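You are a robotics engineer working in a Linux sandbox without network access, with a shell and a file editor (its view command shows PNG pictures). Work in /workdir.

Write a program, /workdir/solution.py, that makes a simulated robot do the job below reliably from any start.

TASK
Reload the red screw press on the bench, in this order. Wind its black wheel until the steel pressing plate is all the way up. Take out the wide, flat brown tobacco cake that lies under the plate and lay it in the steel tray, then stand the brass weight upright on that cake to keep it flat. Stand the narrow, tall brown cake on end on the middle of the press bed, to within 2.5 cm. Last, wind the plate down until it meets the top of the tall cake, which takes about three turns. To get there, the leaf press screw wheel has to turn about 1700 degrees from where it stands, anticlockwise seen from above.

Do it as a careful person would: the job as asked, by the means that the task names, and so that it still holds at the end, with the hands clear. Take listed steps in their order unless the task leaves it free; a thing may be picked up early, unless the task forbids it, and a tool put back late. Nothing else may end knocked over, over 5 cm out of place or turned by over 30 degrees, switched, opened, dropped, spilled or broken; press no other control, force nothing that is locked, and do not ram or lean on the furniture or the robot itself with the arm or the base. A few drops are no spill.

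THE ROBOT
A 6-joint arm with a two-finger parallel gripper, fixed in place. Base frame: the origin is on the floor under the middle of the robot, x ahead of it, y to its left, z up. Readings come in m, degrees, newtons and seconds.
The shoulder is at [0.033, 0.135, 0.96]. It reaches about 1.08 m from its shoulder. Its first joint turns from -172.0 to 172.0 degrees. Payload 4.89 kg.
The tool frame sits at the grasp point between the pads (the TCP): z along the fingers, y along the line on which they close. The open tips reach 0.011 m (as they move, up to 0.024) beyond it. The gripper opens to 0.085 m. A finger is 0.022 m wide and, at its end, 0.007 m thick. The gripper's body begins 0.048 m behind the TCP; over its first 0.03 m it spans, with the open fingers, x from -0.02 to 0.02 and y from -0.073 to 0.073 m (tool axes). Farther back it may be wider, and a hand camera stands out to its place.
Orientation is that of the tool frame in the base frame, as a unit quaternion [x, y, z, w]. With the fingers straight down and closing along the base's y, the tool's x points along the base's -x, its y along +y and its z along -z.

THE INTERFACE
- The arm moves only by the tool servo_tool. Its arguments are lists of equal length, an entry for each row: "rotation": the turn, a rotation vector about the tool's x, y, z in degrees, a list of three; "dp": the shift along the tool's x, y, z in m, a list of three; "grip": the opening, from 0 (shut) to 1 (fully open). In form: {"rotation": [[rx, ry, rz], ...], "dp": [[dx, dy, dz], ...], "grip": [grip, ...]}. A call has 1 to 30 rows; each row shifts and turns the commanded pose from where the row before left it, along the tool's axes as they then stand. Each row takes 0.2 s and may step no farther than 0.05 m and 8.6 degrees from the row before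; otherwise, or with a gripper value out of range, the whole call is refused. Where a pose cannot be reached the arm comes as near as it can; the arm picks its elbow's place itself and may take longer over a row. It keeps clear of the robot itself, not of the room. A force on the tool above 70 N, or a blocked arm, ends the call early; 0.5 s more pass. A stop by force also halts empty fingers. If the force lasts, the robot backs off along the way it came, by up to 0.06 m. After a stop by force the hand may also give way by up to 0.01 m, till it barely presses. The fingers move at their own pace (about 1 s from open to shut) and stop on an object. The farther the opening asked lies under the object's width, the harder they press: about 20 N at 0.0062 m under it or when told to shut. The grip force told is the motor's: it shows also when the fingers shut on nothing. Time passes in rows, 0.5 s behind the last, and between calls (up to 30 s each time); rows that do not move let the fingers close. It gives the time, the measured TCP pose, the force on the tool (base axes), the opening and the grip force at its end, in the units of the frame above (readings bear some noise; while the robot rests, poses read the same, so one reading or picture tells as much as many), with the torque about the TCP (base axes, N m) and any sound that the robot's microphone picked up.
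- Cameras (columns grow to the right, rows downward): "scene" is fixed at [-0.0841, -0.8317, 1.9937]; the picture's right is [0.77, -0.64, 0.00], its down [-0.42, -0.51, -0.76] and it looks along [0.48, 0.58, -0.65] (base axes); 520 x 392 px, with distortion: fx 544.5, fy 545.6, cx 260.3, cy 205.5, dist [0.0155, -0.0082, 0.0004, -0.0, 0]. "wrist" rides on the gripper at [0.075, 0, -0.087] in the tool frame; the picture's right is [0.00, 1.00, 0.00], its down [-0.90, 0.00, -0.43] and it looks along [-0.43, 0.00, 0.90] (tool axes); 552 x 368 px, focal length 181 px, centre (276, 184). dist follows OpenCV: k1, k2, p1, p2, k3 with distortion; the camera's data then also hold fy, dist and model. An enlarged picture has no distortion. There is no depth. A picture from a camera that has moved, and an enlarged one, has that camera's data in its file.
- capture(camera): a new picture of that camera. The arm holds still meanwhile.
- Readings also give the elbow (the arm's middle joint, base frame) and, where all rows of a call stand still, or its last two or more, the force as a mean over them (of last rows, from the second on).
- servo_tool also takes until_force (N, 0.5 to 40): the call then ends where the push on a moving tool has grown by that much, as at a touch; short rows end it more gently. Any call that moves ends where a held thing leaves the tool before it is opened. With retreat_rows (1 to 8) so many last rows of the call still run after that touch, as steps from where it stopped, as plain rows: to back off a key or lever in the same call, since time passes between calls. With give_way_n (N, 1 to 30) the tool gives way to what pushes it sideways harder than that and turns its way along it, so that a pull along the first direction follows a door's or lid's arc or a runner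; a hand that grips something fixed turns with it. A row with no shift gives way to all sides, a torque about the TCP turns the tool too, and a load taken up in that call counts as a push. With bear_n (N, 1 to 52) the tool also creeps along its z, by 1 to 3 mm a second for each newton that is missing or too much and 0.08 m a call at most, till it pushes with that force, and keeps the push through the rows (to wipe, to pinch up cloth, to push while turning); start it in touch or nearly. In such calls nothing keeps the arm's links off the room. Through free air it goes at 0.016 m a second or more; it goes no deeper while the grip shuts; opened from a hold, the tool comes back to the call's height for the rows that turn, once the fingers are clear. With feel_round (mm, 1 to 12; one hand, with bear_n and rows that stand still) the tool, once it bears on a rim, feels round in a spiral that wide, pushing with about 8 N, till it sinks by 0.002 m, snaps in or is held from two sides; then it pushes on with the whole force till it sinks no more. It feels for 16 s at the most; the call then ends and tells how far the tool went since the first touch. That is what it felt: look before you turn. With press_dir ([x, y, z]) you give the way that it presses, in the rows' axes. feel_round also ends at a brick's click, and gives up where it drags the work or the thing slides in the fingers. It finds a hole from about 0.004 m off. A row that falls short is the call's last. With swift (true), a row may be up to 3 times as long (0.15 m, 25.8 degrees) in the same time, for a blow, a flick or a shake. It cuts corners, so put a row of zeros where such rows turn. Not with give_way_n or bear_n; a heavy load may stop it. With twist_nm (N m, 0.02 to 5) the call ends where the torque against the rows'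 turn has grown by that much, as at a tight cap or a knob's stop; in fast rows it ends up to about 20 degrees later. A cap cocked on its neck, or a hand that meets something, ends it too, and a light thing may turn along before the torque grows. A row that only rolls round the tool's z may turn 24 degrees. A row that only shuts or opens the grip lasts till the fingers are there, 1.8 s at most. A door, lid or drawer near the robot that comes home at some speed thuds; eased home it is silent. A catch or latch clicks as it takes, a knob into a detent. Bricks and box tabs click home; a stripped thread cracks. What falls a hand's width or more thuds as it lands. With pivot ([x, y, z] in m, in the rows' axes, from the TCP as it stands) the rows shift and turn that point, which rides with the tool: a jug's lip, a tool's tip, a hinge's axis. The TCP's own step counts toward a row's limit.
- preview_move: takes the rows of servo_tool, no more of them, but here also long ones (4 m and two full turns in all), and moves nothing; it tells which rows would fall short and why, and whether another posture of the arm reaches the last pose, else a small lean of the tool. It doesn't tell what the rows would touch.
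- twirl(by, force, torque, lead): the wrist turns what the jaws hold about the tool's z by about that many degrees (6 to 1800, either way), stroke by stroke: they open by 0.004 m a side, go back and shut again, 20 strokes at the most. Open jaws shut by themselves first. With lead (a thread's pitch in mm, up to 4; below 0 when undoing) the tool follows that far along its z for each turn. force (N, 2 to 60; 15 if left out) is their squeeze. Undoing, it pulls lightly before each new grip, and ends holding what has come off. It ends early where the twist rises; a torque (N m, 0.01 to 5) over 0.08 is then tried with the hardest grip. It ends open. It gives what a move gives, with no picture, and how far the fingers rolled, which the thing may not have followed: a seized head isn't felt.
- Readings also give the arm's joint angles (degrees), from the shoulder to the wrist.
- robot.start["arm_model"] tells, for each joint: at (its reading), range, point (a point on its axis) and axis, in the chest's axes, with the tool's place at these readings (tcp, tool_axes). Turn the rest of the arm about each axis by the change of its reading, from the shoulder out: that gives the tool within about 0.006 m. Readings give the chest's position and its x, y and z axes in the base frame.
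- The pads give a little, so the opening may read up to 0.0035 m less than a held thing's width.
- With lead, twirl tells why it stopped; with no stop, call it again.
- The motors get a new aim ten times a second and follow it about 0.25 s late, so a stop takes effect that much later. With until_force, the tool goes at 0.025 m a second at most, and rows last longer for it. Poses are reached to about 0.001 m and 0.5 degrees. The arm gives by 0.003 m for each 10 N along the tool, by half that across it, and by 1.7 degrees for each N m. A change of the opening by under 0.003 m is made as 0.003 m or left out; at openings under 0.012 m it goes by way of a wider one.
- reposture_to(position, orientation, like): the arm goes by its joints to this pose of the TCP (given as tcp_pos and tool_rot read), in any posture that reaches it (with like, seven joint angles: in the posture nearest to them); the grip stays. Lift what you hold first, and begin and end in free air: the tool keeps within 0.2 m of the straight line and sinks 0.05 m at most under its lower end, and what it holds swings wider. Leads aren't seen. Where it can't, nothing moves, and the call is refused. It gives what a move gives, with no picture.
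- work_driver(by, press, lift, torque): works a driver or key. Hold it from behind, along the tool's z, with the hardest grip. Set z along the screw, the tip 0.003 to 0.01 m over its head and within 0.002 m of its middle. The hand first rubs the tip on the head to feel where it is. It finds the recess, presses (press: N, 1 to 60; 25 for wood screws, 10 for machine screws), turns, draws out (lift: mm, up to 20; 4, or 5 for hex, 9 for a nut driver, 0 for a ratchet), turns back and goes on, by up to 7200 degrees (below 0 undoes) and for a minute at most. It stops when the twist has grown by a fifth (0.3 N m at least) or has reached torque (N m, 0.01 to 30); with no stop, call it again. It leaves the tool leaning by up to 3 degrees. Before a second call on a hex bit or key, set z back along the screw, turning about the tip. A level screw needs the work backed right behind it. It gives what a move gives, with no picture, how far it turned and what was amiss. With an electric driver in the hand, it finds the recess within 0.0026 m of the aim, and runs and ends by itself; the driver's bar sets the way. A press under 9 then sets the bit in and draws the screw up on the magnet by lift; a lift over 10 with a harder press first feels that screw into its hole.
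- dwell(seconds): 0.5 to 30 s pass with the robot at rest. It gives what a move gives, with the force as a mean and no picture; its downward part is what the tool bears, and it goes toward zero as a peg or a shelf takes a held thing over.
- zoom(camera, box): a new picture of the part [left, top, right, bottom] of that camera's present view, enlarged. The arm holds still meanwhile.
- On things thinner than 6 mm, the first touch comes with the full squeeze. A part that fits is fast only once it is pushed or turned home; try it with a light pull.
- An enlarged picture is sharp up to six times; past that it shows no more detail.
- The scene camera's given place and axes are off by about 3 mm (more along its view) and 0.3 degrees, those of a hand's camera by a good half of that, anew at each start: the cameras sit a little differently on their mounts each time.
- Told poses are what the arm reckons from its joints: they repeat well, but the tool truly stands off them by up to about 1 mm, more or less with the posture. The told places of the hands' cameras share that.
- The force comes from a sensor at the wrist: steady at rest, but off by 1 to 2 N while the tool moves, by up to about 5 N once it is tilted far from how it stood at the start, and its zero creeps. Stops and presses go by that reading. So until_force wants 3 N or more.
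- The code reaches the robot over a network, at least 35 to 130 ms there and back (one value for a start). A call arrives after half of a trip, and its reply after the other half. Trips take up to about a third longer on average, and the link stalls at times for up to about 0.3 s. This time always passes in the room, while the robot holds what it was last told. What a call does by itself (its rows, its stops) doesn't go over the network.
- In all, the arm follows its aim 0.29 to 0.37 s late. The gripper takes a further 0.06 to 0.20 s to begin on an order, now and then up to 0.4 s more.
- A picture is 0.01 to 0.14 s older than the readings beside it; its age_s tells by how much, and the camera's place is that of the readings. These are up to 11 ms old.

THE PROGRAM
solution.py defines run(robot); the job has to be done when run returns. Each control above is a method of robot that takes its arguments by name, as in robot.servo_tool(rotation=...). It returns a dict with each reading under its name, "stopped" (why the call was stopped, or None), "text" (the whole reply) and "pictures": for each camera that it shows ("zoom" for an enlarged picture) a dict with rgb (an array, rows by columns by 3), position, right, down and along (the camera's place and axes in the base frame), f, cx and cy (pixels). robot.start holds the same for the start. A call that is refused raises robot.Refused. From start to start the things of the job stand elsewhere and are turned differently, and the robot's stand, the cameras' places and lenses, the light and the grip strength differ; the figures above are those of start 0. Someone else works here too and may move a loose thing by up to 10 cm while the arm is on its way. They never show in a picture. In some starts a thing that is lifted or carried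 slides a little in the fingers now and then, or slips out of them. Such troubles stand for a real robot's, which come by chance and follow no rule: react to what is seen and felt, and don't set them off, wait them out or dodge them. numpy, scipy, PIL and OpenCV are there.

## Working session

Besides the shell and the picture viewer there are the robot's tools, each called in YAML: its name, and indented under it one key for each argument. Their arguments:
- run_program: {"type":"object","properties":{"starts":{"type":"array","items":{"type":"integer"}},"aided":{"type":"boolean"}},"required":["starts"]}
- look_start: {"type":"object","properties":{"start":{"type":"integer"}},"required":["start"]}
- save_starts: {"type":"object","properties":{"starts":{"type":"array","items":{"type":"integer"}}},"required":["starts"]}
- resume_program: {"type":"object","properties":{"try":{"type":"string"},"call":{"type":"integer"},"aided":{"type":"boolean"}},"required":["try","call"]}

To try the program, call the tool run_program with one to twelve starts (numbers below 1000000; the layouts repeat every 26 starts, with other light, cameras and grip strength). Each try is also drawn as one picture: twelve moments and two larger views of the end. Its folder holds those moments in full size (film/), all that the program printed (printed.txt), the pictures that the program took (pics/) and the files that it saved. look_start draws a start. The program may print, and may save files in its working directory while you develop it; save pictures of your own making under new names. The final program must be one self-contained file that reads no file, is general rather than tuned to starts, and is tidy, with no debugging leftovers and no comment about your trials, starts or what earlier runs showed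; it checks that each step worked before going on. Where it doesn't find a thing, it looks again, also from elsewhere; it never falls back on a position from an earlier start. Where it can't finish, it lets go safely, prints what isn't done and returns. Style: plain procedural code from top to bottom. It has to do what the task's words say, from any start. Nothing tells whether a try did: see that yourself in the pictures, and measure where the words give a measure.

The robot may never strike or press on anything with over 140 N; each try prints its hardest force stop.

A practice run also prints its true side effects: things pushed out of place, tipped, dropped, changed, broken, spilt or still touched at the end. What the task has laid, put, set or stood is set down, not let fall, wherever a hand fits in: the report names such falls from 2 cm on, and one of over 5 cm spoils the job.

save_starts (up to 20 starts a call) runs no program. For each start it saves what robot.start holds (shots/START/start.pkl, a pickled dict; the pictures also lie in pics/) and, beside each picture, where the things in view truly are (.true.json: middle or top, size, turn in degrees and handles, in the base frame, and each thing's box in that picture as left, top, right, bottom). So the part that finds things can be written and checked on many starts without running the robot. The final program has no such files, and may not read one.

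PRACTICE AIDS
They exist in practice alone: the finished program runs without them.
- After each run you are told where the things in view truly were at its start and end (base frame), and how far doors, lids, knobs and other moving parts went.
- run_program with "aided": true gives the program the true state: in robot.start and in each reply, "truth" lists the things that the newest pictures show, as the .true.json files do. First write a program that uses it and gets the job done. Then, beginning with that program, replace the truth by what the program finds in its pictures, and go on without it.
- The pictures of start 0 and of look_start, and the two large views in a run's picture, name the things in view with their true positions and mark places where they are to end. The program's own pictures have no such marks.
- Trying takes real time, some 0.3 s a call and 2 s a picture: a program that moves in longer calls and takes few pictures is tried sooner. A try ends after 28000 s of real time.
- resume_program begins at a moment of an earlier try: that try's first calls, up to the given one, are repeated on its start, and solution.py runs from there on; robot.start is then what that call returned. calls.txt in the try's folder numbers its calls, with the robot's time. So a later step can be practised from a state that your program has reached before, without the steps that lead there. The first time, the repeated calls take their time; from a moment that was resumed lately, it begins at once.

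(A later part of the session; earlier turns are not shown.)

```bash
cd /workdir; cat runs/008*/printed.txt | cut -c1-220
```

```text
[0.0] lookout [-0.2573 -0.1267  1.2901] 0.09294020700942879
[3.8] travel [-0.29 -0.06  1.05] room 0.0652 enough 0.0130 9
[6.5] travel [-0.1794 -0.0883  1.25  ] room 0.0668 enough 0.0130 8
[16.5] crank gap 0.0176 [-0.4 -1.3  0.6]
[23.2] fast 270.0 1433.5 Ft 5.2 Fr -2.6
[30.8] fast 540.0 1163.2 Ft 5.6 Fr 18.4
[37.5] fast 810.0 894.1 Ft 6.3 Fr -2.2
[44.2] fast 1080.0 624.8 Ft 9.2 Fr 22.2
[50.9] fast 1350.0 353.2 Ft 5.8 Fr -2.0
[56.4] fast 1560.0 145.5 Ft 4.4 Fr 1.7
   call 22 servo_tool STOP stopped in row 8: the force on the tool changed by as much as was asked; the commanded pose now lies on the row's line, as far along as the tool got [-4.1, -0.9, -4.0]
[58.5] slow 1576.0 128.7 Ft -5.7 Fr 3.5 -0.0 True
   call 23 servo_tool STOP stopped in row 6: the force on the tool changed by as much as was asked; the commanded pose now lies on the row's line, as far along as the tool got [-2.9, 0.3, -3.9]
[60.3] slow 1585.0 120.2 Ft -3.5 Fr 3.8 -0.0 True
   call 24 servo_tool STOP stopped in row 5: the force on the tool changed by as much as was asked; the commanded pose now lies on the row's line, as far along as the tool got [-2.3, -4.0, -4.2]
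[62.0] slow 1593.0 111.7 Ft -6.9 Fr 2.4 -0.0 True
   call 25 servo_tool STOP stopped in row 5: the force on the tool changed by as much as was asked; the commanded pose now lies on the row's line, as far along as the tool got [-3.5, 0.1, -3.9]
[63.7] slow 1599.0 105.2 Ft -2.8 Fr 5.1 -0.0 True
   call 26 servo_tool STOP stopped in row 3: the force on the tool changed by as much as was asked; the commanded pose now lies on the row's line, as far along as the tool got [-3.0, -0.7, -3.5]
[65.0] slow 1601.0 103.4 Ft -3.3 Fr 4.5 -0.0 True
   call 27 servo_tool STOP stopped in row 4: the force on the tool changed by as much as was asked; the commanded pose now lies on the row's line, as far along as the tool got [-2.3, -1.5, -4.6]
[66.2] slow 1603.0 101.4 Ft -3.9 Fr 3.9 -0.0 True
   call 28 servo_tool STOP stopped in row 4: the force on the tool changed by as much as was asked; the commanded pose now lies on the row's line, as far along as the tool got [-3.1, -1.8, -4.3]
[67.6] slow 1605.3 98.9 Ft -4.1 Fr 4.8 -0.0 True
   call 29 servo_tool STOP stopped in row 5: the force on the tool changed by as much as was asked; the commanded pose now lies on the row's line, as far along as the tool got [-1.1, -4.2, -4.2]
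[69.2] slow 1611.3 91.9 Ft -6.0 Fr 3.3 -0.0 True
   call 30 servo_tool STOP stopped in row 3: the force on the tool changed by as much as was asked; the commanded pose now lies on the row's line, as far along as the tool got [-2.2, -2.8, -3.8]
[70.5] slow 1612.7 90.2 Ft -4.5 Fr 4.4 -0.0 True
   call 31 servo_tool STOP stopped in row 4: the force on the tool changed by as much as was asked; the commanded pose now lies on the row's line, as far along as the tool got [-2.3, -2.4, -4.4]
[71.8] slow 1615.0 87.9 Ft -3.9 Fr 4.7 -0.0 True
   call 32 servo_tool STOP stopped in row 4: the force on the tool changed by as much as was asked; the commanded pose now lies on the row's line, as far along as the tool got [-2.2, -2.9, -3.6]
[73.3] slow 1618.7 83.5 Ft -4.1 Fr 4.9 -0.0 True
   call 33 servo_tool STOP stopped in row 7: the force on the tool changed by as much as was asked; the commanded pose now lies on the row's line, as far along as the tool got [2.6, -2.9, -4.5]
[75.3] slow 1632.0 68.3 Ft -4.7 Fr 1.3 -0.0 True
[78.0] slow 1662.0 41.3 Ft 5.0 Fr 3.4 -0.0 False
[80.7] slow 1692.0 12.9 Ft 6.2 Fr 5.0 -0.0 False
   call 36 servo_tool STOP stopped in row 7: the force on the tool changed by as much as was asked; the commanded pose now lies on the row's line, as far along as the tool got [-0.9, -1.6, -3.9]
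[82.7] slow 1699.7 -0.0 Ft 2.9 Fr 3.5 -0.0 True
   call 37 servo_tool STOP stopped in row 3: the force on the tool changed by as much as was asked; the commanded pose now lies on the row's line, as far along as the tool got [-0.7, -1.8, -3.8]
[83.8] slow 1699.7 -0.0 Ft 2.7 Fr 3.7 -0.0 True
   call 38 servo_tool STOP stopped in row 3: the force on the tool changed by as much as was asked; the commanded pose now lies on the row's line, as far along as the tool got [1.0, 0.6, -3.4]
[85.0] slow 1699.7 -0.0 Ft 1.0 Fr 1.3 -0.0 True
   call 39 servo_tool STOP stopped in row 3: the force on the tool changed by as much as was asked; the commanded pose now lies on the row's line, as far along as the tool got [-1.7, 2.8, -3.8]
[86.1] slow 1699.7 -0.0 Ft 3.7 Fr -0.9 -0.0 True
   call 40 servo_tool STOP stopped in row 3: the force on the tool changed by as much as was asked; the commanded pose now lies on the row's line, as far along as the tool got [-1.4, 2.0, -3.9]
[87.3] slow 1699.7 -0.0 Ft 3.4 Fr -0.1 -0.0 True
   call 41 servo_tool STOP stopped in row 3: the force on the tool changed by as much as was asked; the commanded pose now lies on the row's line, as far along as the tool got [1.5, 5.7, -3.9]
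[88.4] slow 1699.7 -0.0 Ft 0.5 Fr -3.8 -0.0 True
   call 42 servo_tool STOP stopped in row 3: the force on the tool changed by as much as was asked; the commanded pose now lies on the row's line, as far along as the tool got [1.1, 1.6, -3.9]
[89.6] slow 1699.7 0.0 Ft 0.9 Fr 0.3 -0.0 True
   call 43 servo_tool STOP stopped in row 3: the force on the tool changed by as much as was asked; the commanded pose now lies on the row's line, as far along as the tool got [-0.4, 3.3, -3.8]
[90.7] slow 1699.7 -0.0 Ft 2.4 Fr -1.4 -0.0 True
   call 44 servo_tool STOP stopped in row 3: the force on the tool changed by as much as was asked; the commanded pose now lies on the row's line, as far along as the tool got [-1.6, 2.9, -3.6]
[91.9] slow 1699.7 -0.0 Ft 3.6 Fr -1.0 -0.0 True
   call 45 servo_tool STOP stopped in row 3: the force on the tool changed by as much as was asked; the commanded pose now lies on the row's line, as far along as the tool got [0.6, 5.6, -3.8]
[93.0] slow 1699.7 -0.0 Ft 1.4 Fr -3.7 -0.0 True
   call 46 servo_tool STOP stopped in row 3: the force on the tool changed by as much as was asked; the commanded pose now lies on the row's line, as far along as the tool got [1.5, 2.1, -4.0]
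[94.1] slow 1699.7 0.0 Ft 0.5 Fr -0.2 -0.0 True
   call 47 servo_tool STOP stopped in row 3: the force on the tool changed by as much as was asked; the commanded pose now lies on the row's line, as far along as the tool got [-1.7, 3.1, -3.9]
[95.3] slow 1699.7 -0.0 Ft 3.7 Fr -1.2 -0.0 True
   call 48 servo_tool STOP stopped in row 3: the force on the tool changed by as much as was asked; the commanded pose now lies on the row's line, as far along as the tool got [-0.4, 5.5, -3.3]
[96.4] slow 1699.7 -0.0 Ft 2.4 Fr -3.6 -0.0 True
   call 49 servo_tool STOP stopped in row 3: the force on the tool changed by as much as was asked; the commanded pose now lies on the row's line, as far along as the tool got [-1.3, 5.4, -3.4]
[97.5] slow 1699.7 -0.0 Ft 3.3 Fr -3.5 -0.0 True
   call 50 servo_tool STOP stopped in row 3: the force on the tool changed by as much as was asked; the commanded pose now lies on the row's line, as far along as the tool got [1.8, 2.2, -3.9]
[98.6] slow 1699.7 0.0 Ft 0.2 Fr -0.3 -0.0 True
   call 51 servo_tool STOP stopped in row 3: the force on the tool changed by as much as was asked; the commanded pose now lies on the row's line, as far along as the tool got [-1.7, 3.5, -3.9]
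[99.7] slow 1699.7 -0.0 Ft 3.7 Fr -1.6 -0.0 True
   call 52 servo_tool STOP stopped in row 3: the force on the tool changed by as much as was asked; the commanded pose now lies on the row's line, as far along as the tool got [1.6, 5.5, -3.9]
[100.9] slow 1699.7 -0.0 Ft 0.4 Fr -3.6 -0.0 True
   call 53 servo_tool STOP stopped in row 3: the force on the tool changed by as much as was asked; the commanded pose now lies on the row's line, as far along as the tool got [1.3, 5.5, -3.9]
[102.0] slow 1699.7 -0.0 Ft 0.7 Fr -3.6 -0.0 True
   call 54 servo_tool STOP stopped in row 3: the force on the tool changed by as much as was asked; the commanded pose now lies on the row's line, as far along as the tool got [1.3, 2.3, -3.2]
[103.2] slow 1700.0 -0.0 Ft 0.7 Fr -0.4 -0.0 True
   call 55 servo_tool STOP stopped in row 3: the force on the tool changed by as much as was asked; the commanded pose now lies on the row's line, as far along as the tool got [-1.5, 3.2, -3.5]
[104.3] slow 1700.0 -0.0 Ft 3.5 Fr -1.3 -0.0 True
   call 56 servo_tool STOP stopped in row 3: the force on the tool changed by as much as was asked; the commanded pose now lies on the row's line, as far along as the tool got [0.1, 3.3, -4.0]
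[105.5] slow 1700.0 -0.0 Ft 1.9 Fr -1.4 -0.0 True
   call 57 servo_tool STOP stopped in row 3: the force on the tool changed by as much as was asked; the commanded pose now lies on the row's line, as far along as the tool got [0.9, 4.9, -3.7]
[106.7] slow 1700.0 0.0 Ft 1.1 Fr -3.0 -0.0 True
   call 58 servo_tool STOP stopped in row 3: the force on the tool changed by as much as was asked; the commanded pose now lies on the row's line, as far along as the tool got [0.0, 3.4, -3.8]
[107.8] slow 1700.0 -0.0 Ft 2.0 Fr -1.5 -0.0 True
   call 59 servo_tool STOP stopped in row 3: the force on the tool changed by as much as was asked; the commanded pose now lies on the row's line, as far along as the tool got [-1.0, 3.5, -3.7]
[109.0] slow 1700.0 -0.0 Ft 3.0 Fr -1.6 -0.0 True
   call 60 servo_tool STOP stopped in row 3: the force on the tool changed by as much as was asked; the commanded pose now lies on the row's line, as far along as the tool got [1.4, 5.7, -3.8]
[110.1] slow 1700.0 -0.0 Ft 0.6 Fr -3.8 -0.0 True
   call 61 servo_tool STOP stopped in row 3: the force on the tool changed by as much as was asked; the commanded pose now lies on the row's line, as far along as the tool got [1.2, 5.5, -4.0]
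[111.2] slow 1700.0 0.0 Ft 0.8 Fr -3.6 -0.0 True
   call 62 servo_tool STOP stopped in row 3: the force on the tool changed by as much as was asked; the commanded pose now lies on the row's line, as far along as the tool got [1.7, 2.5, -3.9]
[112.3] slow 1700.0 0.0 Ft 0.3 Fr -0.6 -0.0 True
   call 63 servo_tool STOP stopped in row 3: the force on the tool changed by as much as was asked; the commanded pose now lies on the row's line, as far along as the tool got [-1.5, 3.3, -3.8]
[113.5] slow 1700.0 -0.0 Ft 3.5 Fr -1.4 -0.0 True
   call 64 servo_tool STOP stopped in row 3: the force on the tool changed by as much as was asked; the commanded pose now lies on the row's line, as far along as the tool got [-0.5, 3.4, -3.9]
[114.6] slow 1700.0 -0.0 Ft 2.5 Fr -1.5 -0.0 True
   call 65 servo_tool STOP stopped in row 3: the force on the tool changed by as much as was asked; the commanded pose now lies on the row's line, as far along as the tool got [0.4, 6.1, -3.8]
[115.7] slow 1700.0 -0.0 Ft 1.6 Fr -4.2 -0.0 True
   call 66 servo_tool STOP stopped in row 3: the force on the tool changed by as much as was asked; the commanded pose now lies on the row's line, as far along as the tool got [1.2, 2.4, -3.7]
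[116.8] slow 1700.0 0.0 Ft 0.8 Fr -0.5 -0.0 True
   call 67 servo_tool STOP stopped in row 3: the force on the tool changed by as much as was asked; the commanded pose now lies on the row's line, as far along as the tool got [-2.6, 3.1, -3.5]
[118.0] slow 1700.0 -0.0 Ft 4.6 Fr -1.2 -0.0 True
   call 68 servo_tool STOP stopped in row 3: the force on the tool changed by as much as was asked; the commanded pose now lies on the row's line, as far along as the tool got [-1.2, 3.2, -3.9]
[119.1] slow 1700.0 -0.0 Ft 3.2 Fr -1.3 -0.0 True
   call 69 servo_tool STOP stopped in row 3: the force on the tool changed by as much as was asked; the commanded pose now lies on the row's line, as far along as the tool got [1.0, 5.1, -3.8]
[120.2] slow 1700.0 0.0 Ft 1.0 Fr -3.2 -0.0 True
   call 70 servo_tool STOP stopped in row 3: the force on the tool changed by as much as was asked; the commanded pose now lies on the row's line, as far along as the tool got [0.6, 1.6, -3.6]
[121.3] slow 1700.0 0.0 Ft 1.4 Fr 0.3 -0.0 True
   call 71 servo_tool STOP stopped in row 3: the force on the tool changed by as much as was asked; the commanded pose now lies on the row's line, as far along as the tool got [-1.2, 3.4, -3.8]
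[122.4] slow 1700.0 -0.0 Ft 3.2 Fr -1.5 -0.0 True
   call 72 servo_tool STOP stopped in row 3: the force on the tool changed by as much as was asked; the commanded pose now lies on the row's line, as far along as the tool got [-1.6, 3.5, -4.0]
[123.6] slow 1700.0 -0.0 Ft 3.6 Fr -1.6 -0.0 True
   call 73 servo_tool STOP stopped in row 3: the force on the tool changed by as much as was asked; the commanded pose now lies on the row's line, as far along as the tool got [1.6, 5.2, -3.8]
[124.7] slow 1700.0 -0.0 Ft 0.4 Fr -3.3 -0.0 True
   call 74 servo_tool STOP stopped in row 3: the force on the tool changed by as much as was asked; the commanded pose now lies on the row's line, as far along as the tool got [1.4, 2.6, -3.7]
[125.8] slow 1700.0 0.0 Ft 0.6 Fr -0.7 -0.0 True
   call 75 servo_tool STOP stopped in row 3: the force on the tool changed by as much as was asked; the commanded pose now lies on the row's line, as far along as the tool got [-2.4, 3.2, -3.9]
[127.0] slow 1700.0 -0.0 Ft 4.4 Fr -1.3 -0.0 True
   call 76 servo_tool STOP stopped in row 3: the force on the tool changed by as much as was asked; the commanded pose now lies on the row's line, as far along as the tool got [-0.3, 5.5, -3.7]
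[128.1] slow 1700.0 -0.0 Ft 2.3 Fr -3.6 -0.0 True
   call 77 servo_tool STOP stopped in row 3: the force on the tool changed by as much as was asked; the commanded pose now lies on the row's line, as far along as the tool got [0.1, 5.2, -4.0]
[129.2] slow 1700.0 -0.0 Ft 1.9 Fr -3.3 -0.0 True
   call 78 servo_tool STOP stopped in row 2: the force on the tool changed by as much as was asked; the commanded pose now lies on the row's line, as far along as the tool got [-0.8, 5.7, -3.1]
[130.3] slow 1700.0 -0.0 Ft 2.8 Fr -3.8 -0.0 True
   call 79 servo_tool STOP stopped in row 3: the force on the tool changed by as much as was asked; the commanded pose now lies on the row's line, as far along as the tool got [0.5, 2.1, -3.5]
[131.5] slow 1700.0 -0.0 Ft 1.5 Fr -0.2 -0.0 True
   call 80 servo_tool STOP stopped in row 3: the force on the tool changed by as much as was asked; the commanded pose now lies on the row's line, as far along as the tool got [-2.5, 2.9, -2.9]
[132.6] slow 1700.0 -0.0 Ft 4.5 Fr -1.0 -0.0 True
   call 81 servo_tool STOP stopped in row 3: the force on the tool changed by as much as was asked; the commanded pose now lies on the row's line, as far along as the tool got [-1.3, 2.9, -3.9]
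[133.7] slow 1700.0 -0.0 Ft 3.3 Fr -1.0 -0.0 True
   call 82 servo_tool STOP stopped in row 3: the force on the tool changed by as much as was asked; the commanded pose now lies on the row's line, as far along as the tool got [-0.5, 5.4, -3.3]
[134.8] slow 1700.0 -0.0 Ft 2.5 Fr -3.5 -0.0 True
   call 83 servo_tool STOP stopped in row 3: the force on the tool changed by as much as was asked; the commanded pose now lies on the row's line, as far along as the tool got [1.3, 2.0, -3.8]
< truncated lines 133-5680 >
...2953 servo_tool STOP stopped in row 4: the force on the tool changed by as much as was asked; the commanded pose now lies on the row's line, as far along as the tool got [7.3, -0.3, -6.4]
[3543.6] slow -1110.9 1098.4 Ft 6.6 Fr -1.2 -0.0 True
   call 2954 servo_tool STOP stopped in row 5: the force on the tool changed by as much as was asked; the commanded pose now lies on the row's line, as far along as the tool got [4.4, -0.6, -6.1]
[3545.1] slow -1110.9 1098.2 Ft 4.3 Fr 0.6 -0.0 True
   call 2955 servo_tool STOP stopped in row 5: the force on the tool changed by as much as was asked; the commanded pose now lies on the row's line, as far along as the tool got [5.2, -1.8, -6.2]
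[3546.6] slow -1111.2 1098.2 Ft 5.6 Fr 1.2 -0.0 True
   call 2956 servo_tool STOP stopped in row 5: the force on the tool changed by as much as was asked; the commanded pose now lies on the row's line, as far along as the tool got [6.8, -1.2, -6.1]
[3548.2] slow -1111.2 1098.3 Ft 6.7 Fr -0.2 -0.0 True
   call 2957 servo_tool STOP stopped in row 5: the force on the tool changed by as much as was asked; the commanded pose now lies on the row's line, as far along as the tool got [7.4, 0.0, -6.3]
[3549.7] slow -1111.2 1098.3 Ft 6.6 Fr -1.5 -0.0 True
   call 2958 servo_tool STOP stopped in row 4: the force on the tool changed by as much as was asked; the commanded pose now lies on the row's line, as far along as the tool got [7.2, 1.6, -6.1]
[3551.1] slow -1111.2 1098.3 Ft 5.6 Fr -2.8 -0.0 True
   call 2959 servo_tool STOP stopped in row 4: the force on the tool changed by as much as was asked; the commanded pose now lies on the row's line, as far along as the tool got [5.2, -1.6, -6.0]
[3552.6] slow -1111.2 1098.2 Ft 5.5 Fr 1.0 -0.0 True
   call 2960 servo_tool STOP stopped in row 4: the force on the tool changed by as much as was asked; the commanded pose now lies on the row's line, as far along as the tool got [3.9, -1.3, -5.8]
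[3554.0] slow -1111.2 1098.0 Ft 4.2 Fr 1.4 -0.0 True
   call 2961 servo_tool STOP stopped in row 5: the force on the tool changed by as much as was asked; the commanded pose now lies on the row's line, as far along as the tool got [4.5, -0.7, -5.9]
[3555.5] slow -1111.2 1098.1 Ft 4.4 Fr 0.6 -0.0 True
   call 2962 servo_tool STOP stopped in row 4: the force on the tool changed by as much as was asked; the commanded pose now lies on the row's line, as far along as the tool got [6.4, 2.3, -5.7]
[3556.9] slow -1111.2 1098.0 Ft 4.5 Fr -3.0 -0.0 True
   call 2963 servo_tool STOP stopped in row 4: the force on the tool changed by as much as was asked; the commanded pose now lies on the row's line, as far along as the tool got [6.8, 2.4, -6.1]
[3558.2] slow -1111.2 1097.8 Ft 4.8 Fr -3.3 -0.0 True
   call 2964 servo_tool STOP stopped in row 4: the force on the tool changed by as much as was asked; the commanded pose now lies on the row's line, as far along as the tool got [7.4, 2.2, -4.6]
[3559.7] slow -1111.2 1097.9 Ft 5.4 Fr -3.4 -0.0 True
   call 2965 servo_tool STOP stopped in row 4: the force on the tool changed by as much as was asked; the commanded pose now lies on the row's line, as far along as the tool got [3.4, -0.3, -5.8]
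[3561.0] slow -1111.2 1098.1 Ft 3.3 Fr 0.8 -0.0 True
   call 2966 servo_tool STOP stopped in row 4: the force on the tool changed by as much as was asked; the commanded pose now lies on the row's line, as far along as the tool got [3.8, -1.3, -6.0]
[3562.5] slow -1111.5 1098.2 Ft 4.2 Fr 1.4 -0.0 True
   call 2967 servo_tool STOP stopped in row 4: the force on the tool changed by as much as was asked; the commanded pose now lies on the row's line, as far along as the tool got [4.8, -1.1, -7.1]
[3563.9] slow -1111.5 1098.0 Ft 4.9 Fr 0.7 -0.0 True
   call 2968 servo_tool STOP stopped in row 5: the force on the tool changed by as much as was asked; the commanded pose now lies on the row's line, as far along as the tool got [5.6, -1.7, -6.2]
[3565.4] slow -1111.5 1098.2 Ft 5.9 Fr 0.8 -0.0 True
   call 2969 servo_tool STOP stopped in row 4: the force on the tool changed by as much as was asked; the commanded pose now lies on the row's line, as far along as the tool got [4.6, -1.6, -5.9]
[3566.9] slow -1111.5 1098.1 Ft 5.0 Fr 1.3 -0.0 True
   call 2970 servo_tool STOP stopped in row 4: the force on the tool changed by as much as was asked; the commanded pose now lies on the row's line, as far along as the tool got [5.9, 1.0, -4.6]
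[3568.3] slow -1111.5 1098.0 Ft 4.8 Fr -1.6 -0.0 True
   call 2971 servo_tool STOP stopped in row 4: the force on the tool changed by as much as was asked; the commanded pose now lies on the row's line, as far along as the tool got [5.5, 1.3, -5.2]
[3569.7] slow -1111.5 1097.9 Ft 4.3 Fr -1.7 -0.0 True
   call 2972 servo_tool STOP stopped in row 4: the force on the tool changed by as much as was asked; the commanded pose now lies on the row's line, as far along as the tool got [7.3, 0.4, -4.4]
[3571.1] slow -1111.5 1098.0 Ft 6.3 Fr -1.8 -0.0 True
   call 2973 servo_tool STOP stopped in row 4: the force on the tool changed by as much as was asked; the commanded pose now lies on the row's line, as far along as the tool got [3.9, -0.4, -6.6]
[3572.5] slow -1111.5 1098.1 Ft 3.8 Fr 0.6 -0.0 True
   call 2974 servo_tool STOP stopped in row 4: the force on the tool changed by as much as was asked; the commanded pose now lies on the row's line, as far along as the tool got [4.0, -1.5, -6.6]
[3573.9] slow -1111.5 1098.0 Ft 4.4 Fr 1.5 -0.0 True
   call 2975 servo_tool STOP stopped in row 4: the force on the tool changed by as much as was asked; the commanded pose now lies on the row's line, as far along as the tool got [5.0, -1.9, -6.1]
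[3575.4] slow -1111.5 1097.9 Ft 5.5 Fr 1.3 -0.0 True
   call 2976 servo_tool STOP stopped in row 4: the force on the tool changed by as much as was asked; the commanded pose now lies on the row's line, as far along as the tool got [3.4, -1.0, -6.6]
[3576.8] slow -1111.5 1097.7 Ft 3.7 Fr 1.4 -0.0 True
   call 2977 servo_tool STOP stopped in row 4: the force on the tool changed by as much as was asked; the commanded pose now lies on the row's line, as far along as the tool got [4.2, -1.5, -4.9]
[3578.3] slow -1111.5 1097.8 Ft 4.6 Fr 1.4 -0.0 True
   call 2978 servo_tool STOP stopped in row 5: the force on the tool changed by as much as was asked; the commanded pose now lies on the row's line, as far along as the tool got [5.9, -2.4, -3.9]
[3579.8] slow -1111.5 1097.8 Ft 6.5 Fr 1.3 -0.0 True
   call 2979 servo_tool STOP stopped in row 5: the force on the tool changed by as much as was asked; the commanded pose now lies on the row's line, as far along as the tool got [8.3, 0.7, -3.7]
[3581.4] slow -1111.5 1097.9 Ft 7.0 Fr -2.6 -0.0 True
   call 2980 servo_tool STOP stopped in row 4: the force on the tool changed by as much as was asked; the commanded pose now lies on the row's line, as far along as the tool got [6.7, 0.6, -3.9]
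[3582.8] slow -1111.5 1097.9 Ft 5.6 Fr -1.7 -0.0 True
   call 2981 servo_tool STOP stopped in row 5: the force on the tool changed by as much as was asked; the commanded pose now lies on the row's line, as far along as the tool got [4.6, -0.1, -6.2]
[3584.3] slow -1111.5 1097.6 Ft 4.2 Fr -0.0 -0.0 True
   call 2982 servo_tool STOP stopped in row 4: the force on the tool changed by as much as was asked; the commanded pose now lies on the row's line, as far along as the tool got [4.9, -0.4, -6.4]
[3585.7] slow -1111.5 1097.5 Ft 4.6 Fr 0.1 -0.0 True
   call 2983 servo_tool STOP stopped in row 4: the force on the tool changed by as much as was asked; the commanded pose now lies on the row's line, as far along as the tool got [3.0, 0.2, -5.8]
[3587.1] slow -1111.5 1097.4 Ft 2.7 Fr 0.6 -0.0 True
   call 2984 servo_tool STOP stopped in row 4: the force on the tool changed by as much as was asked; the commanded pose now lies on the row's line, as far along as the tool got [4.2, -0.5, -6.0]
[3588.6] slow -1111.5 1097.4 Ft 4.1 Fr 0.5 -0.0 True
   call 2985 servo_tool STOP stopped in row 4: the force on the tool changed by as much as was asked; the commanded pose now lies on the row's line, as far along as the tool got [3.6, -0.3, -5.2]
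[3590.0] slow -1111.5 1097.4 Ft 3.5 Fr 0.7 -0.0 True
   call 2986 servo_tool STOP stopped in row 4: the force on the tool changed by as much as was asked; the commanded pose now lies on the row's line, as far along as the tool got [4.1, -0.7, -3.7]
[3591.5] slow -1111.5 1097.5 Ft 4.1 Fr 0.8 -0.0 True
   call 2987 servo_tool STOP stopped in row 4: the force on the tool changed by as much as was asked; the commanded pose now lies on the row's line, as far along as the tool got [4.2, -1.2, -4.5]
[3593.0] slow -1111.5 1097.5 Ft 4.5 Fr 1.1 -0.0 True
   call 2988 servo_tool STOP stopped in row 4: the force on the tool changed by as much as was asked; the commanded pose now lies on the row's line, as far along as the tool got [4.5, -0.7, -4.8]
[3594.4] slow -1111.5 1097.4 Ft 4.4 Fr 0.6 -0.0 True
   call 2989 servo_tool STOP stopped in row 5: the force on the tool changed by as much as was asked; the commanded pose now lies on the row's line, as far along as the tool got [4.1, -1.1, -4.6]
[3595.9] slow -1111.5 1097.4 Ft 4.3 Fr 1.1 -0.0 True
   call 2990 servo_tool STOP stopped in row 4: the force on the tool changed by as much as was asked; the commanded pose now lies on the row's line, as far along as the tool got [3.1, -0.6, -6.0]
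[3597.3] slow -1111.8 1097.4 Ft 3.2 Fr 1.2 -0.0 True
   call 2991 servo_tool STOP stopped in row 4: the force on the tool changed by as much as was asked; the commanded pose now lies on the row's line, as far along as the tool got [3.9, -0.9, -6.5]
[3598.8] slow -1111.8 1097.4 Ft 4.0 Fr 1.0 -0.0 True
   call 2992 servo_tool STOP stopped in row 4: the force on the tool changed by as much as was asked; the commanded pose now lies on the row's line, as far along as the tool got [3.6, -0.8, -6.3]
[3600.2] slow -1111.8 1097.5 Ft 3.7 Fr 1.1 -0.0 True
   call 2993 servo_tool STOP stopped in row 4: the force on the tool changed by as much as was asked; the commanded pose now lies on the row's line, as far along as the tool got [1.9, -1.4, -5.7]
[3601.6] slow -1111.8 1097.5 Ft 2.6 Fr 2.5 -0.0 True
   call 2994 servo_tool STOP stopped in row 4: the force on the tool changed by as much as was asked; the commanded pose now lies on the row's line, as far along as the tool got [3.6, -1.5, -3.5]
[3603.1] slow -1111.8 1097.5 Ft 4.1 Fr 1.7 -0.0 True
   call 2995 servo_tool STOP stopped in row 4: the force on the tool changed by as much as was asked; the commanded pose now lies on the row's line, as far along as the tool got [4.0, -1.5, -3.6]
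[3604.5] slow -1112.1 1097.7 Ft 4.5 Fr 1.5 -0.0 True
   call 2996 servo_tool STOP stopped in row 4: the force on the tool changed by as much as was asked; the commanded pose now lies on the row's line, as far along as the tool got [5.6, -0.3, -4.0]
[3605.9] slow -1112.1 1097.6 Ft 5.2 Fr -0.4 -0.0 True
   call 2997 servo_tool STOP stopped in row 4: the force on the tool changed by as much as was asked; the commanded pose now lies on the row's line, as far along as the tool got [5.4, 1.4, -3.2]
[3607.3] slow -1112.4 1097.8 Ft 4.1 Fr -1.8 -0.0 True
   call 2998 servo_tool STOP stopped in row 5: the force on the tool changed by as much as was asked; the commanded pose now lies on the row's line, as far along as the tool got [4.3, -1.2, -5.9]
[3608.8] slow -1112.4 1097.8 Ft 4.6 Fr 1.0 -0.0 True
   call 2999 servo_tool STOP stopped in row 4: the force on the tool changed by as much as was asked; the commanded pose now lies on the row's line, as far along as the tool got [4.9, -0.7, -6.5]
[3610.2] slow -1112.4 1097.8 Ft 4.8 Fr 0.3 -0.0 True
   call 3000 servo_tool STOP stopped in row 4: the force on the tool changed by as much as was asked; the commanded pose now lies on the row's line, as far along as the tool got [4.4, -1.3, -6.8]
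[3611.6] slow -1112.4 1097.8 Ft 4.7 Fr 1.0 -0.0 True
   call 3001 servo_tool STOP stopped in row 4: the force on the tool changed by as much as was asked; the commanded pose now lies on the row's line, as far along as the tool got [6.4, -3.0, -6.3]
[3613.1] slow -1112.7 1097.9 Ft 7.3 Fr 1.4 -0.0 True
   call 3002 servo_tool STOP stopped in row 4: the force on the tool changed by as much as was asked; the commanded pose now lies on the row's line, as far along as the tool got [4.6, -1.2, -5.7]
[3614.5] slow -1112.7 1097.9 Ft 4.8 Fr 0.8 -0.0 True
   call 3003 servo_tool STOP stopped in row 4: the force on the tool changed by as much as was asked; the commanded pose now lies on the row's line, as far along as the tool got [7.2, -2.8, -4.4]
[3616.0] slow -1112.7 1097.8 Ft 7.9 Fr 0.8 -0.0 True
   call 3004 servo_tool STOP stopped in row 5: the force on the tool changed by as much as was asked; the commanded pose now lies on the row's line, as far along as the tool got [8.1, -2.5, -4.0]
[3617.6] slow -1113.0 1097.5 Ft 8.5 Fr -0.0 -0.0 True
   call 3005 servo_tool STOP stopped in row 5: the force on the tool changed by as much as was asked; the commanded pose now lies on the row's line, as far along as the tool got [6.3, -2.4, -4.3]
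[3619.1] slow -1113.6 1097.6 Ft 6.9 Fr 0.8 -0.0 True
   call 3006 servo_tool STOP stopped in row 4: the held thing left the tool; the commanded pose is now the measured one [0.8, 0.4, -6.6]
[3620.2] slow -1118.3 1090.9 Ft 0.9 Fr 1.5 -0.0 True
Traceback (most recent call last):
  File "solution.py", line 491, in run
    try: real_run(P)
         ~~~~~~~~^^^
  File "solution.py", line 451, in run
    wind(-1, 1080, 1.5, 1300, 12)
    ~~~~^^^^^^^^^^^^^^^^^^^^^^^^^
  File "solution.py", line 354, in wind
    stop = follow(crank_poses(a, a + way * slow_step * 10, slow_step, R), until_force=10)
  File "solution.py", line 241, in follow
    S.now = S.robot.servo_tool(
            ~~~~~~~~~~~~~~~~~~^
  File "solution.py", line 480, in call
    r = getattr(self.r, name)(**kw); self.n += 1
Refused: row 1 steps farther than a row can; nothing moved
```

```bash
cd /workdir; f=runs/008_start20/printed.txt; grep -v "STOP stopped" $f | grep -v "\] slow" | cut -c1-170 | sed -n '11,100p' | head -90; echo; grep "\] slow" $f | awk '$3>0' | sed -n '500p;900p' ; grep "\] slow" $f | awk '$3>0' | tail -4;  grep "\] slow" $f | awk '$3<0' | head -12; grep STOP $f | grep -v "changed by as much" | cut -c1-200 | head -5
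```

```text
[2950.5] released -0.0
[2950.5] travel [-0.29 -0.06  1.05] room 0.0612 enough 0.0130 10
[2955.0] travel [-0.19  0.    0.94] room 0.0555 enough 0.0130 8
[2959.3] travel [-0.0916  0.      0.9191] room 0.0177 enough 0.0130 4
[2961.1] pick flat cake [0.   0.   0.85] 0 0.011532656032139599
[2967.1] gap 0.0588 35.8 [ 0.6  1.9 -4.7]
      truth flat cake [0.    0.    0.862] -> [0.001 0.    0.866] tilt 0 yaw 90.0 tcp [-0.0057  0.0009  0.8753]
[2968.1] carry [0.    0.    0.854] 0.0588 [ 0.8  1.9 -5.3] None
      truth flat cake [0.001 0.    0.866] -> [-0.06  -0.     0.866] tilt 0 yaw 90.0 tcp [-0.0664 -0.0001  0.8756]
[2969.5] carry [-0.06   0.     0.854] 0.0588 [ 1.1  2.  -6.2] None
      truth flat cake [-0.06  -0.     0.866] -> [-0.06  -0.     0.862] tilt 0 yaw 90.0 tcp [-0.0662 -0.      0.8714]
[2972.3] lower [-0. -0.  0.] [0.1 0.2 1.3] gap 0.0588
      truth tall cake [-0.22   0.02   0.842] -> [-0.226  0.021  0.842] tilt 0 yaw 88.0 tcp [-0.1144  0.0003  0.8971]
[2975.1] travel [-0.1311 -0.0105  0.9573] room 0.0324 enough 0.0056 4
[2976.7] pick flat cake [-0.06 -0.    0.85] 8.405394743836354 0.00922226367081696
[2983.0] gap 0.0584 36.1 [ 1.1  1.6 -3.1]
      truth flat cake [-0.06   0.001  0.862] -> [-0.06   0.001  0.873] tilt 0 yaw 90.0 tcp [-0.0665 -0.0001  0.891 ]
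[2984.2] carry [-0.06   0.     0.865] 0.058 [ 0.6  2.2 -3.5] None
      truth flat cake [-0.06   0.001  0.873] -> [-0.099 -0.03   0.877] tilt 0 yaw 90.0 tcp [-0.1062 -0.0304  0.8942]
[2985.8] carry [-0.1, -0.03, 0.868] 0.058 [ 1.9  2.1 -3.5] None
      truth flat cake [-0.099 -0.03   0.877] -> [-0.109 -0.151  0.877] tilt 0 yaw 65.0 tcp [-0.1157 -0.1485  0.8941]
[2988.1] carry [-0.11, -0.15, 0.868] 0.058 [ 0.5  1.8 -3.9] None
      truth flat cake [-0.109 -0.151  0.877] -> [-0.08  -0.27   0.876] tilt 0 yaw 65.0 tcp [-0.0861 -0.2682  0.8933]
[2990.6] carry [np.float64(-0.08000000000000003), np.float64(-0.27), 0.868] 0.058 [ 0.9  1.7 -3.7] None
      truth flat cake [-0.08  -0.27   0.876] -> [-0.05  -0.27   0.876] tilt 0 yaw 65.0 tcp [-0.0559 -0.2683  0.8935]
[2992.0] carry [np.float64(-0.05000000000000003), np.float64(-0.27), 0.868] 0.058 [ 1.2  1.2 -4.7] None
      truth flat cake [-0.05  -0.27   0.876] -> [-0.05  -0.27   0.839] tilt 0 yaw 65.0 tcp [-0.0561 -0.2679  0.856 ]
      truth flat cake [-0.05  -0.27   0.839] -> [-0.05  -0.27   0.836] tilt 0 yaw 65.0 tcp [-0.0562 -0.2679  0.8535]
[2994.9] lower [0.     0.     0.0037] [-0.1 -0.3  1. ] gap 0.058
[2998.4] travel [-0.29 -0.06  1.05] room 0.0177 enough 0.0129 10
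[3003.1] travel [-0.3    -0.1618  0.9257] room 0.0487 enough 0.0130 6
[3005.4] pick weight [-0.23 -0.13  0.82] 24.4331618432269 0.03296654268802557
[3011.9] gap 0.042 36.2 [ 0.8  1.5 -2.7]
      truth weight [-0.23  -0.13   0.851] -> [-0.23  -0.13   0.899] tilt 0 yaw 90.0 tcp [-0.2352 -0.1319  0.8986]
[3013.5] carry [np.float64(-0.22999999999999998), np.float64(-0.13000000000000003), 0.868] 0.042 [ 1.1  2.  -8.4] None
      truth weight [-0.23  -0.13   0.899] -> [-0.124 -0.239  0.899] tilt 0 yaw 43.0 tcp [-0.1291 -0.2369  0.8982]
[3016.2] carry [-0.1239 -0.2394  0.868 ] 0.042 [ 0.7  1.7 -8.7] None
      truth weight [-0.124 -0.239  0.899] -> [-0.05  -0.27   0.899] tilt 0 yaw 43.0 tcp [-0.055  -0.2671  0.8981]
[3018.3] carry [-0.05  -0.27   0.868] 0.042 [ 0.8  1.9 -8.9] None
      truth weight [-0.05  -0.27   0.899] -> [-0.05  -0.269  0.885] tilt 0 yaw 43.0 tcp [-0.0551 -0.2668  0.8842]
      truth weight [-0.05  -0.269  0.885] -> [-0.049 -0.27   0.879] tilt 0 yaw 43.0 tcp [-0.0547 -0.2672  0.8781]
[3021.6] lower [ 0.      0.     -0.0002] [-0.8 -0.1  0.3] gap 0.042
[3026.2] travel [-0.25 -0.1   1.  ] room 0.0326 enough 0.0130 7
[3029.4] travel [-0.2899 -0.0295  0.9185] room 0.0585 enough 0.0130 6
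[3032.3] pick tall cake [-0.226  0.021  0.82 ] 38.31985770650422 0.02908209575962095
[3037.7] gap 0.0376 36.3 [ 0.5  1.8 -2.8]
      truth tall cake [-0.226  0.021  0.842] -> [-0.226  0.021  0.887] tilt 0 yaw 88.0 tcp [-0.2315  0.0174  0.8952]
[3039.3] carry [np.float64(-0.22599999999999998), np.float64(0.02099999999999995), 0.865] 0.0376 [ 1.3  2.5 -3.4] None
      truth tall cake [-0.226  0.021  0.887] -> [-0.061 -0.     0.887] tilt 0 yaw 62.0 tcp [-0.0664 -0.0006  0.8955]
[3042.5] carry [-0.06   0.     0.865] 0.0376 [ 0.9  1.7 -3.8] None
      truth tall cake [-0.061 -0.     0.887] -> [-0.061 -0.     0.879] tilt 0 yaw 62.0 tcp [-0.0666 -0.0008  0.8865]
      truth tall cake [-0.061 -0.     0.879] -> [-0.06  -0.     0.873] tilt 0 yaw 62.0 tcp [-0.0662 -0.0006  0.8804]
[3045.7] lower [ 0.     -0.      0.0009] [-0.3 -0.1  0.5] gap 0.0376
[3048.5] travel [-0.1516  0.      0.9232] room 0.0392 enough 0.0130 3
[3051.7] pick tall cake [-0.06 -0.    0.85] 0 0.01899356753564918
[3057.2] gap 0.0372 36.8 [ 1.1  1.6 -4.7]
      truth tall cake [-0.06  -0.001  0.872] -> [-0.06  -0.001  0.876] tilt 0 yaw 62.0 tcp [-0.0659 -0.0003  0.8789]
[3058.2] carry [-0.06   0.     0.854] 0.0372 [ 1.4  1.4 -5.6] None
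      truth tall cake [-0.06  -0.001  0.876] -> [ 0.    -0.001  0.876] tilt 0 yaw 62.0 tcp [-0.0058 -0.0005  0.8782]
[3059.9] carry [0.    0.    0.854] 0.0372 [ 1.2  1.5 -5.6] None
      truth tall cake [ 0.    -0.001  0.876] -> [ 0.    -0.001  0.872] tilt 0 yaw 62.0 tcp [-0.0056 -0.0003  0.875 ]
[3062.8] lower [-0.     -0.     -0.0004] [-0.3  0.   1.4] gap 0.0372
[3066.6] travel [-0.1794 -0.0883  1.25  ] room 0.0508 enough 0.0130 12
[3076.7] crank gap 0.0172 [-2.1  2.7  1.1]
[3083.4] fast -270.0 270.4 Ft 3.7 Fr 4.6
[3090.1] fast -540.0 532.8 Ft 5.6 Fr 11.5
[3096.8] fast -810.0 807.8 Ft 4.2 Fr 2.5
[3103.5] fast -1080.0 1074.7 Ft 5.0 Fr 0.8
Traceback (most recent call last):
  File "solution.py", line 491, in run
    try: real_run(P)
         ~~~~~~~~^^^
  File "solution.py", line 451, in run
    wind(-1, 1080, 1.5, 1300, 12)
    ~~~~^^^^^^^^^^^^^^^^^^^^^^^^^
  File "solution.py", line 354, in wind
    stop = follow(crank_poses(a, a + way * slow_step * 10, slow_step, R), until_force=10)
  File "solution.py", line 241, in follow
    S.now = S.robot.servo_tool(
            ~~~~~~~~~~~~~~~~~~^

[632.2] slow 1705.0 -0.0 Ft 2.6 Fr -3.6 -0.0 True
[1085.3] slow 1708.3 -0.0 Ft 4.6 Fr -2.1 -0.0 True
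[2936.6] slow 2328.0 -0.0 Ft 0.6 Fr 1.5 -0.0 False
[2939.3] slow 2358.0 -0.0 Ft 1.0 Fr 0.8 -0.0 False
[2942.0] slow 2388.0 -0.0 Ft 1.4 Fr 0.8 -0.0 False
[2944.7] slow 2418.0 -0.0 Ft 1.3 Fr -0.2 -0.0 False
[3106.2] slow -1095.0 1089.0 Ft 6.2 Fr 8.5 -0.0 False
[3108.9] slow -1102.5 1098.3 Ft 3.4 Fr 3.2 -0.0 True
[3110.4] slow -1102.5 1098.1 Ft 3.4 Fr 1.2 -0.0 True
[3111.9] slow -1102.5 1098.1 Ft 4.0 Fr 0.1 -0.0 True
[3113.3] slow -1102.5 1098.0 Ft 3.6 Fr 1.6 -0.0 True
[3114.8] slow -1102.5 1098.0 Ft 4.7 Fr -1.8 -0.0 True
[3116.2] slow -1102.5 1098.2 Ft 2.7 Fr -2.0 -0.0 True
[3117.6] slow -1102.5 1098.1 Ft 3.6 Fr -1.2 -0.0 True
[3118.9] slow -1102.5 1097.9 Ft 2.7 Fr -1.1 -0.0 True
[3120.2] slow -1102.5 1097.8 Ft 2.9 Fr -4.3 -0.0 True
[3121.6] slow -1102.5 1098.0 Ft 3.0 Fr 0.8 -0.0 True
[3123.1] slow -1102.5 1098.0 Ft 3.6 Fr 1.1 -0.0 True
   call 3006 servo_tool STOP stopped in row 4: the held thing left the tool; the commanded pose is now the measured one [0.8, 0.4, -6.6]
```

```bash
cd /workdir; ls -ld --time-style=full-iso runs/* dev/e*.py | awk '{print $7,$9}' | sort; ls -la runs/008_start20/shots.pkl; cat > dev/show.py <<'E'
import sys,pickle,cv2,numpy as np
sh=pickle.load(open(sys.argv[1]+'/shots.pkl','rb'))
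cols=int(sys.argv[2]);sc=float(sys.argv[3]);sel=[int(a) for a in sys.argv[4:]] or range(len(sh))
w,h=int(552*sc),int(368*sc)
W=np.zeros((h*((len(sel)+cols-1)//cols),w*cols,3),np.uint8)
for i,k in enumerate(sel):
    s=sh[k];im=cv2.resize(cv2.imdecode(s['pic']['rgb'],1),(w,h),interpolation=cv2.INTER_AREA)
    cv2.putText(im,f"{k} {s['label']}",(2,12),0,0.45,(255,255,0),1)
    W[(i//cols)*h:(i//cols+1)*h,(i%cols)*w:(i%cols+1)*w]=im
cv2.imwrite('/workdir/pics/s.png',W[...,::-1])
print(len(sh))
E
python3 dev/show.py runs/008_start20 6 0.55
```

```text
08:35:27.748470916 runs/003_start16
08:35:32.680470695 runs/003_start4
08:38:30.144462725 dev/e1.py
08:41:51.008453705 runs/004_start16
08:42:34.380451757 dev/e2.py
08:44:54.552445462 runs/005_start16
08:47:29.187877620 dev/e3.py
08:51:45.912426988 runs/006_start20
08:53:07.132423341 dev/e4.py
08:58:49.288407975 runs/007_start20
11:35:08.567986762 runs/008_start20
-rw-r--r-- 1 agent agent 12556159 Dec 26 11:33 runs/008_start20/shots.pkl
49
```

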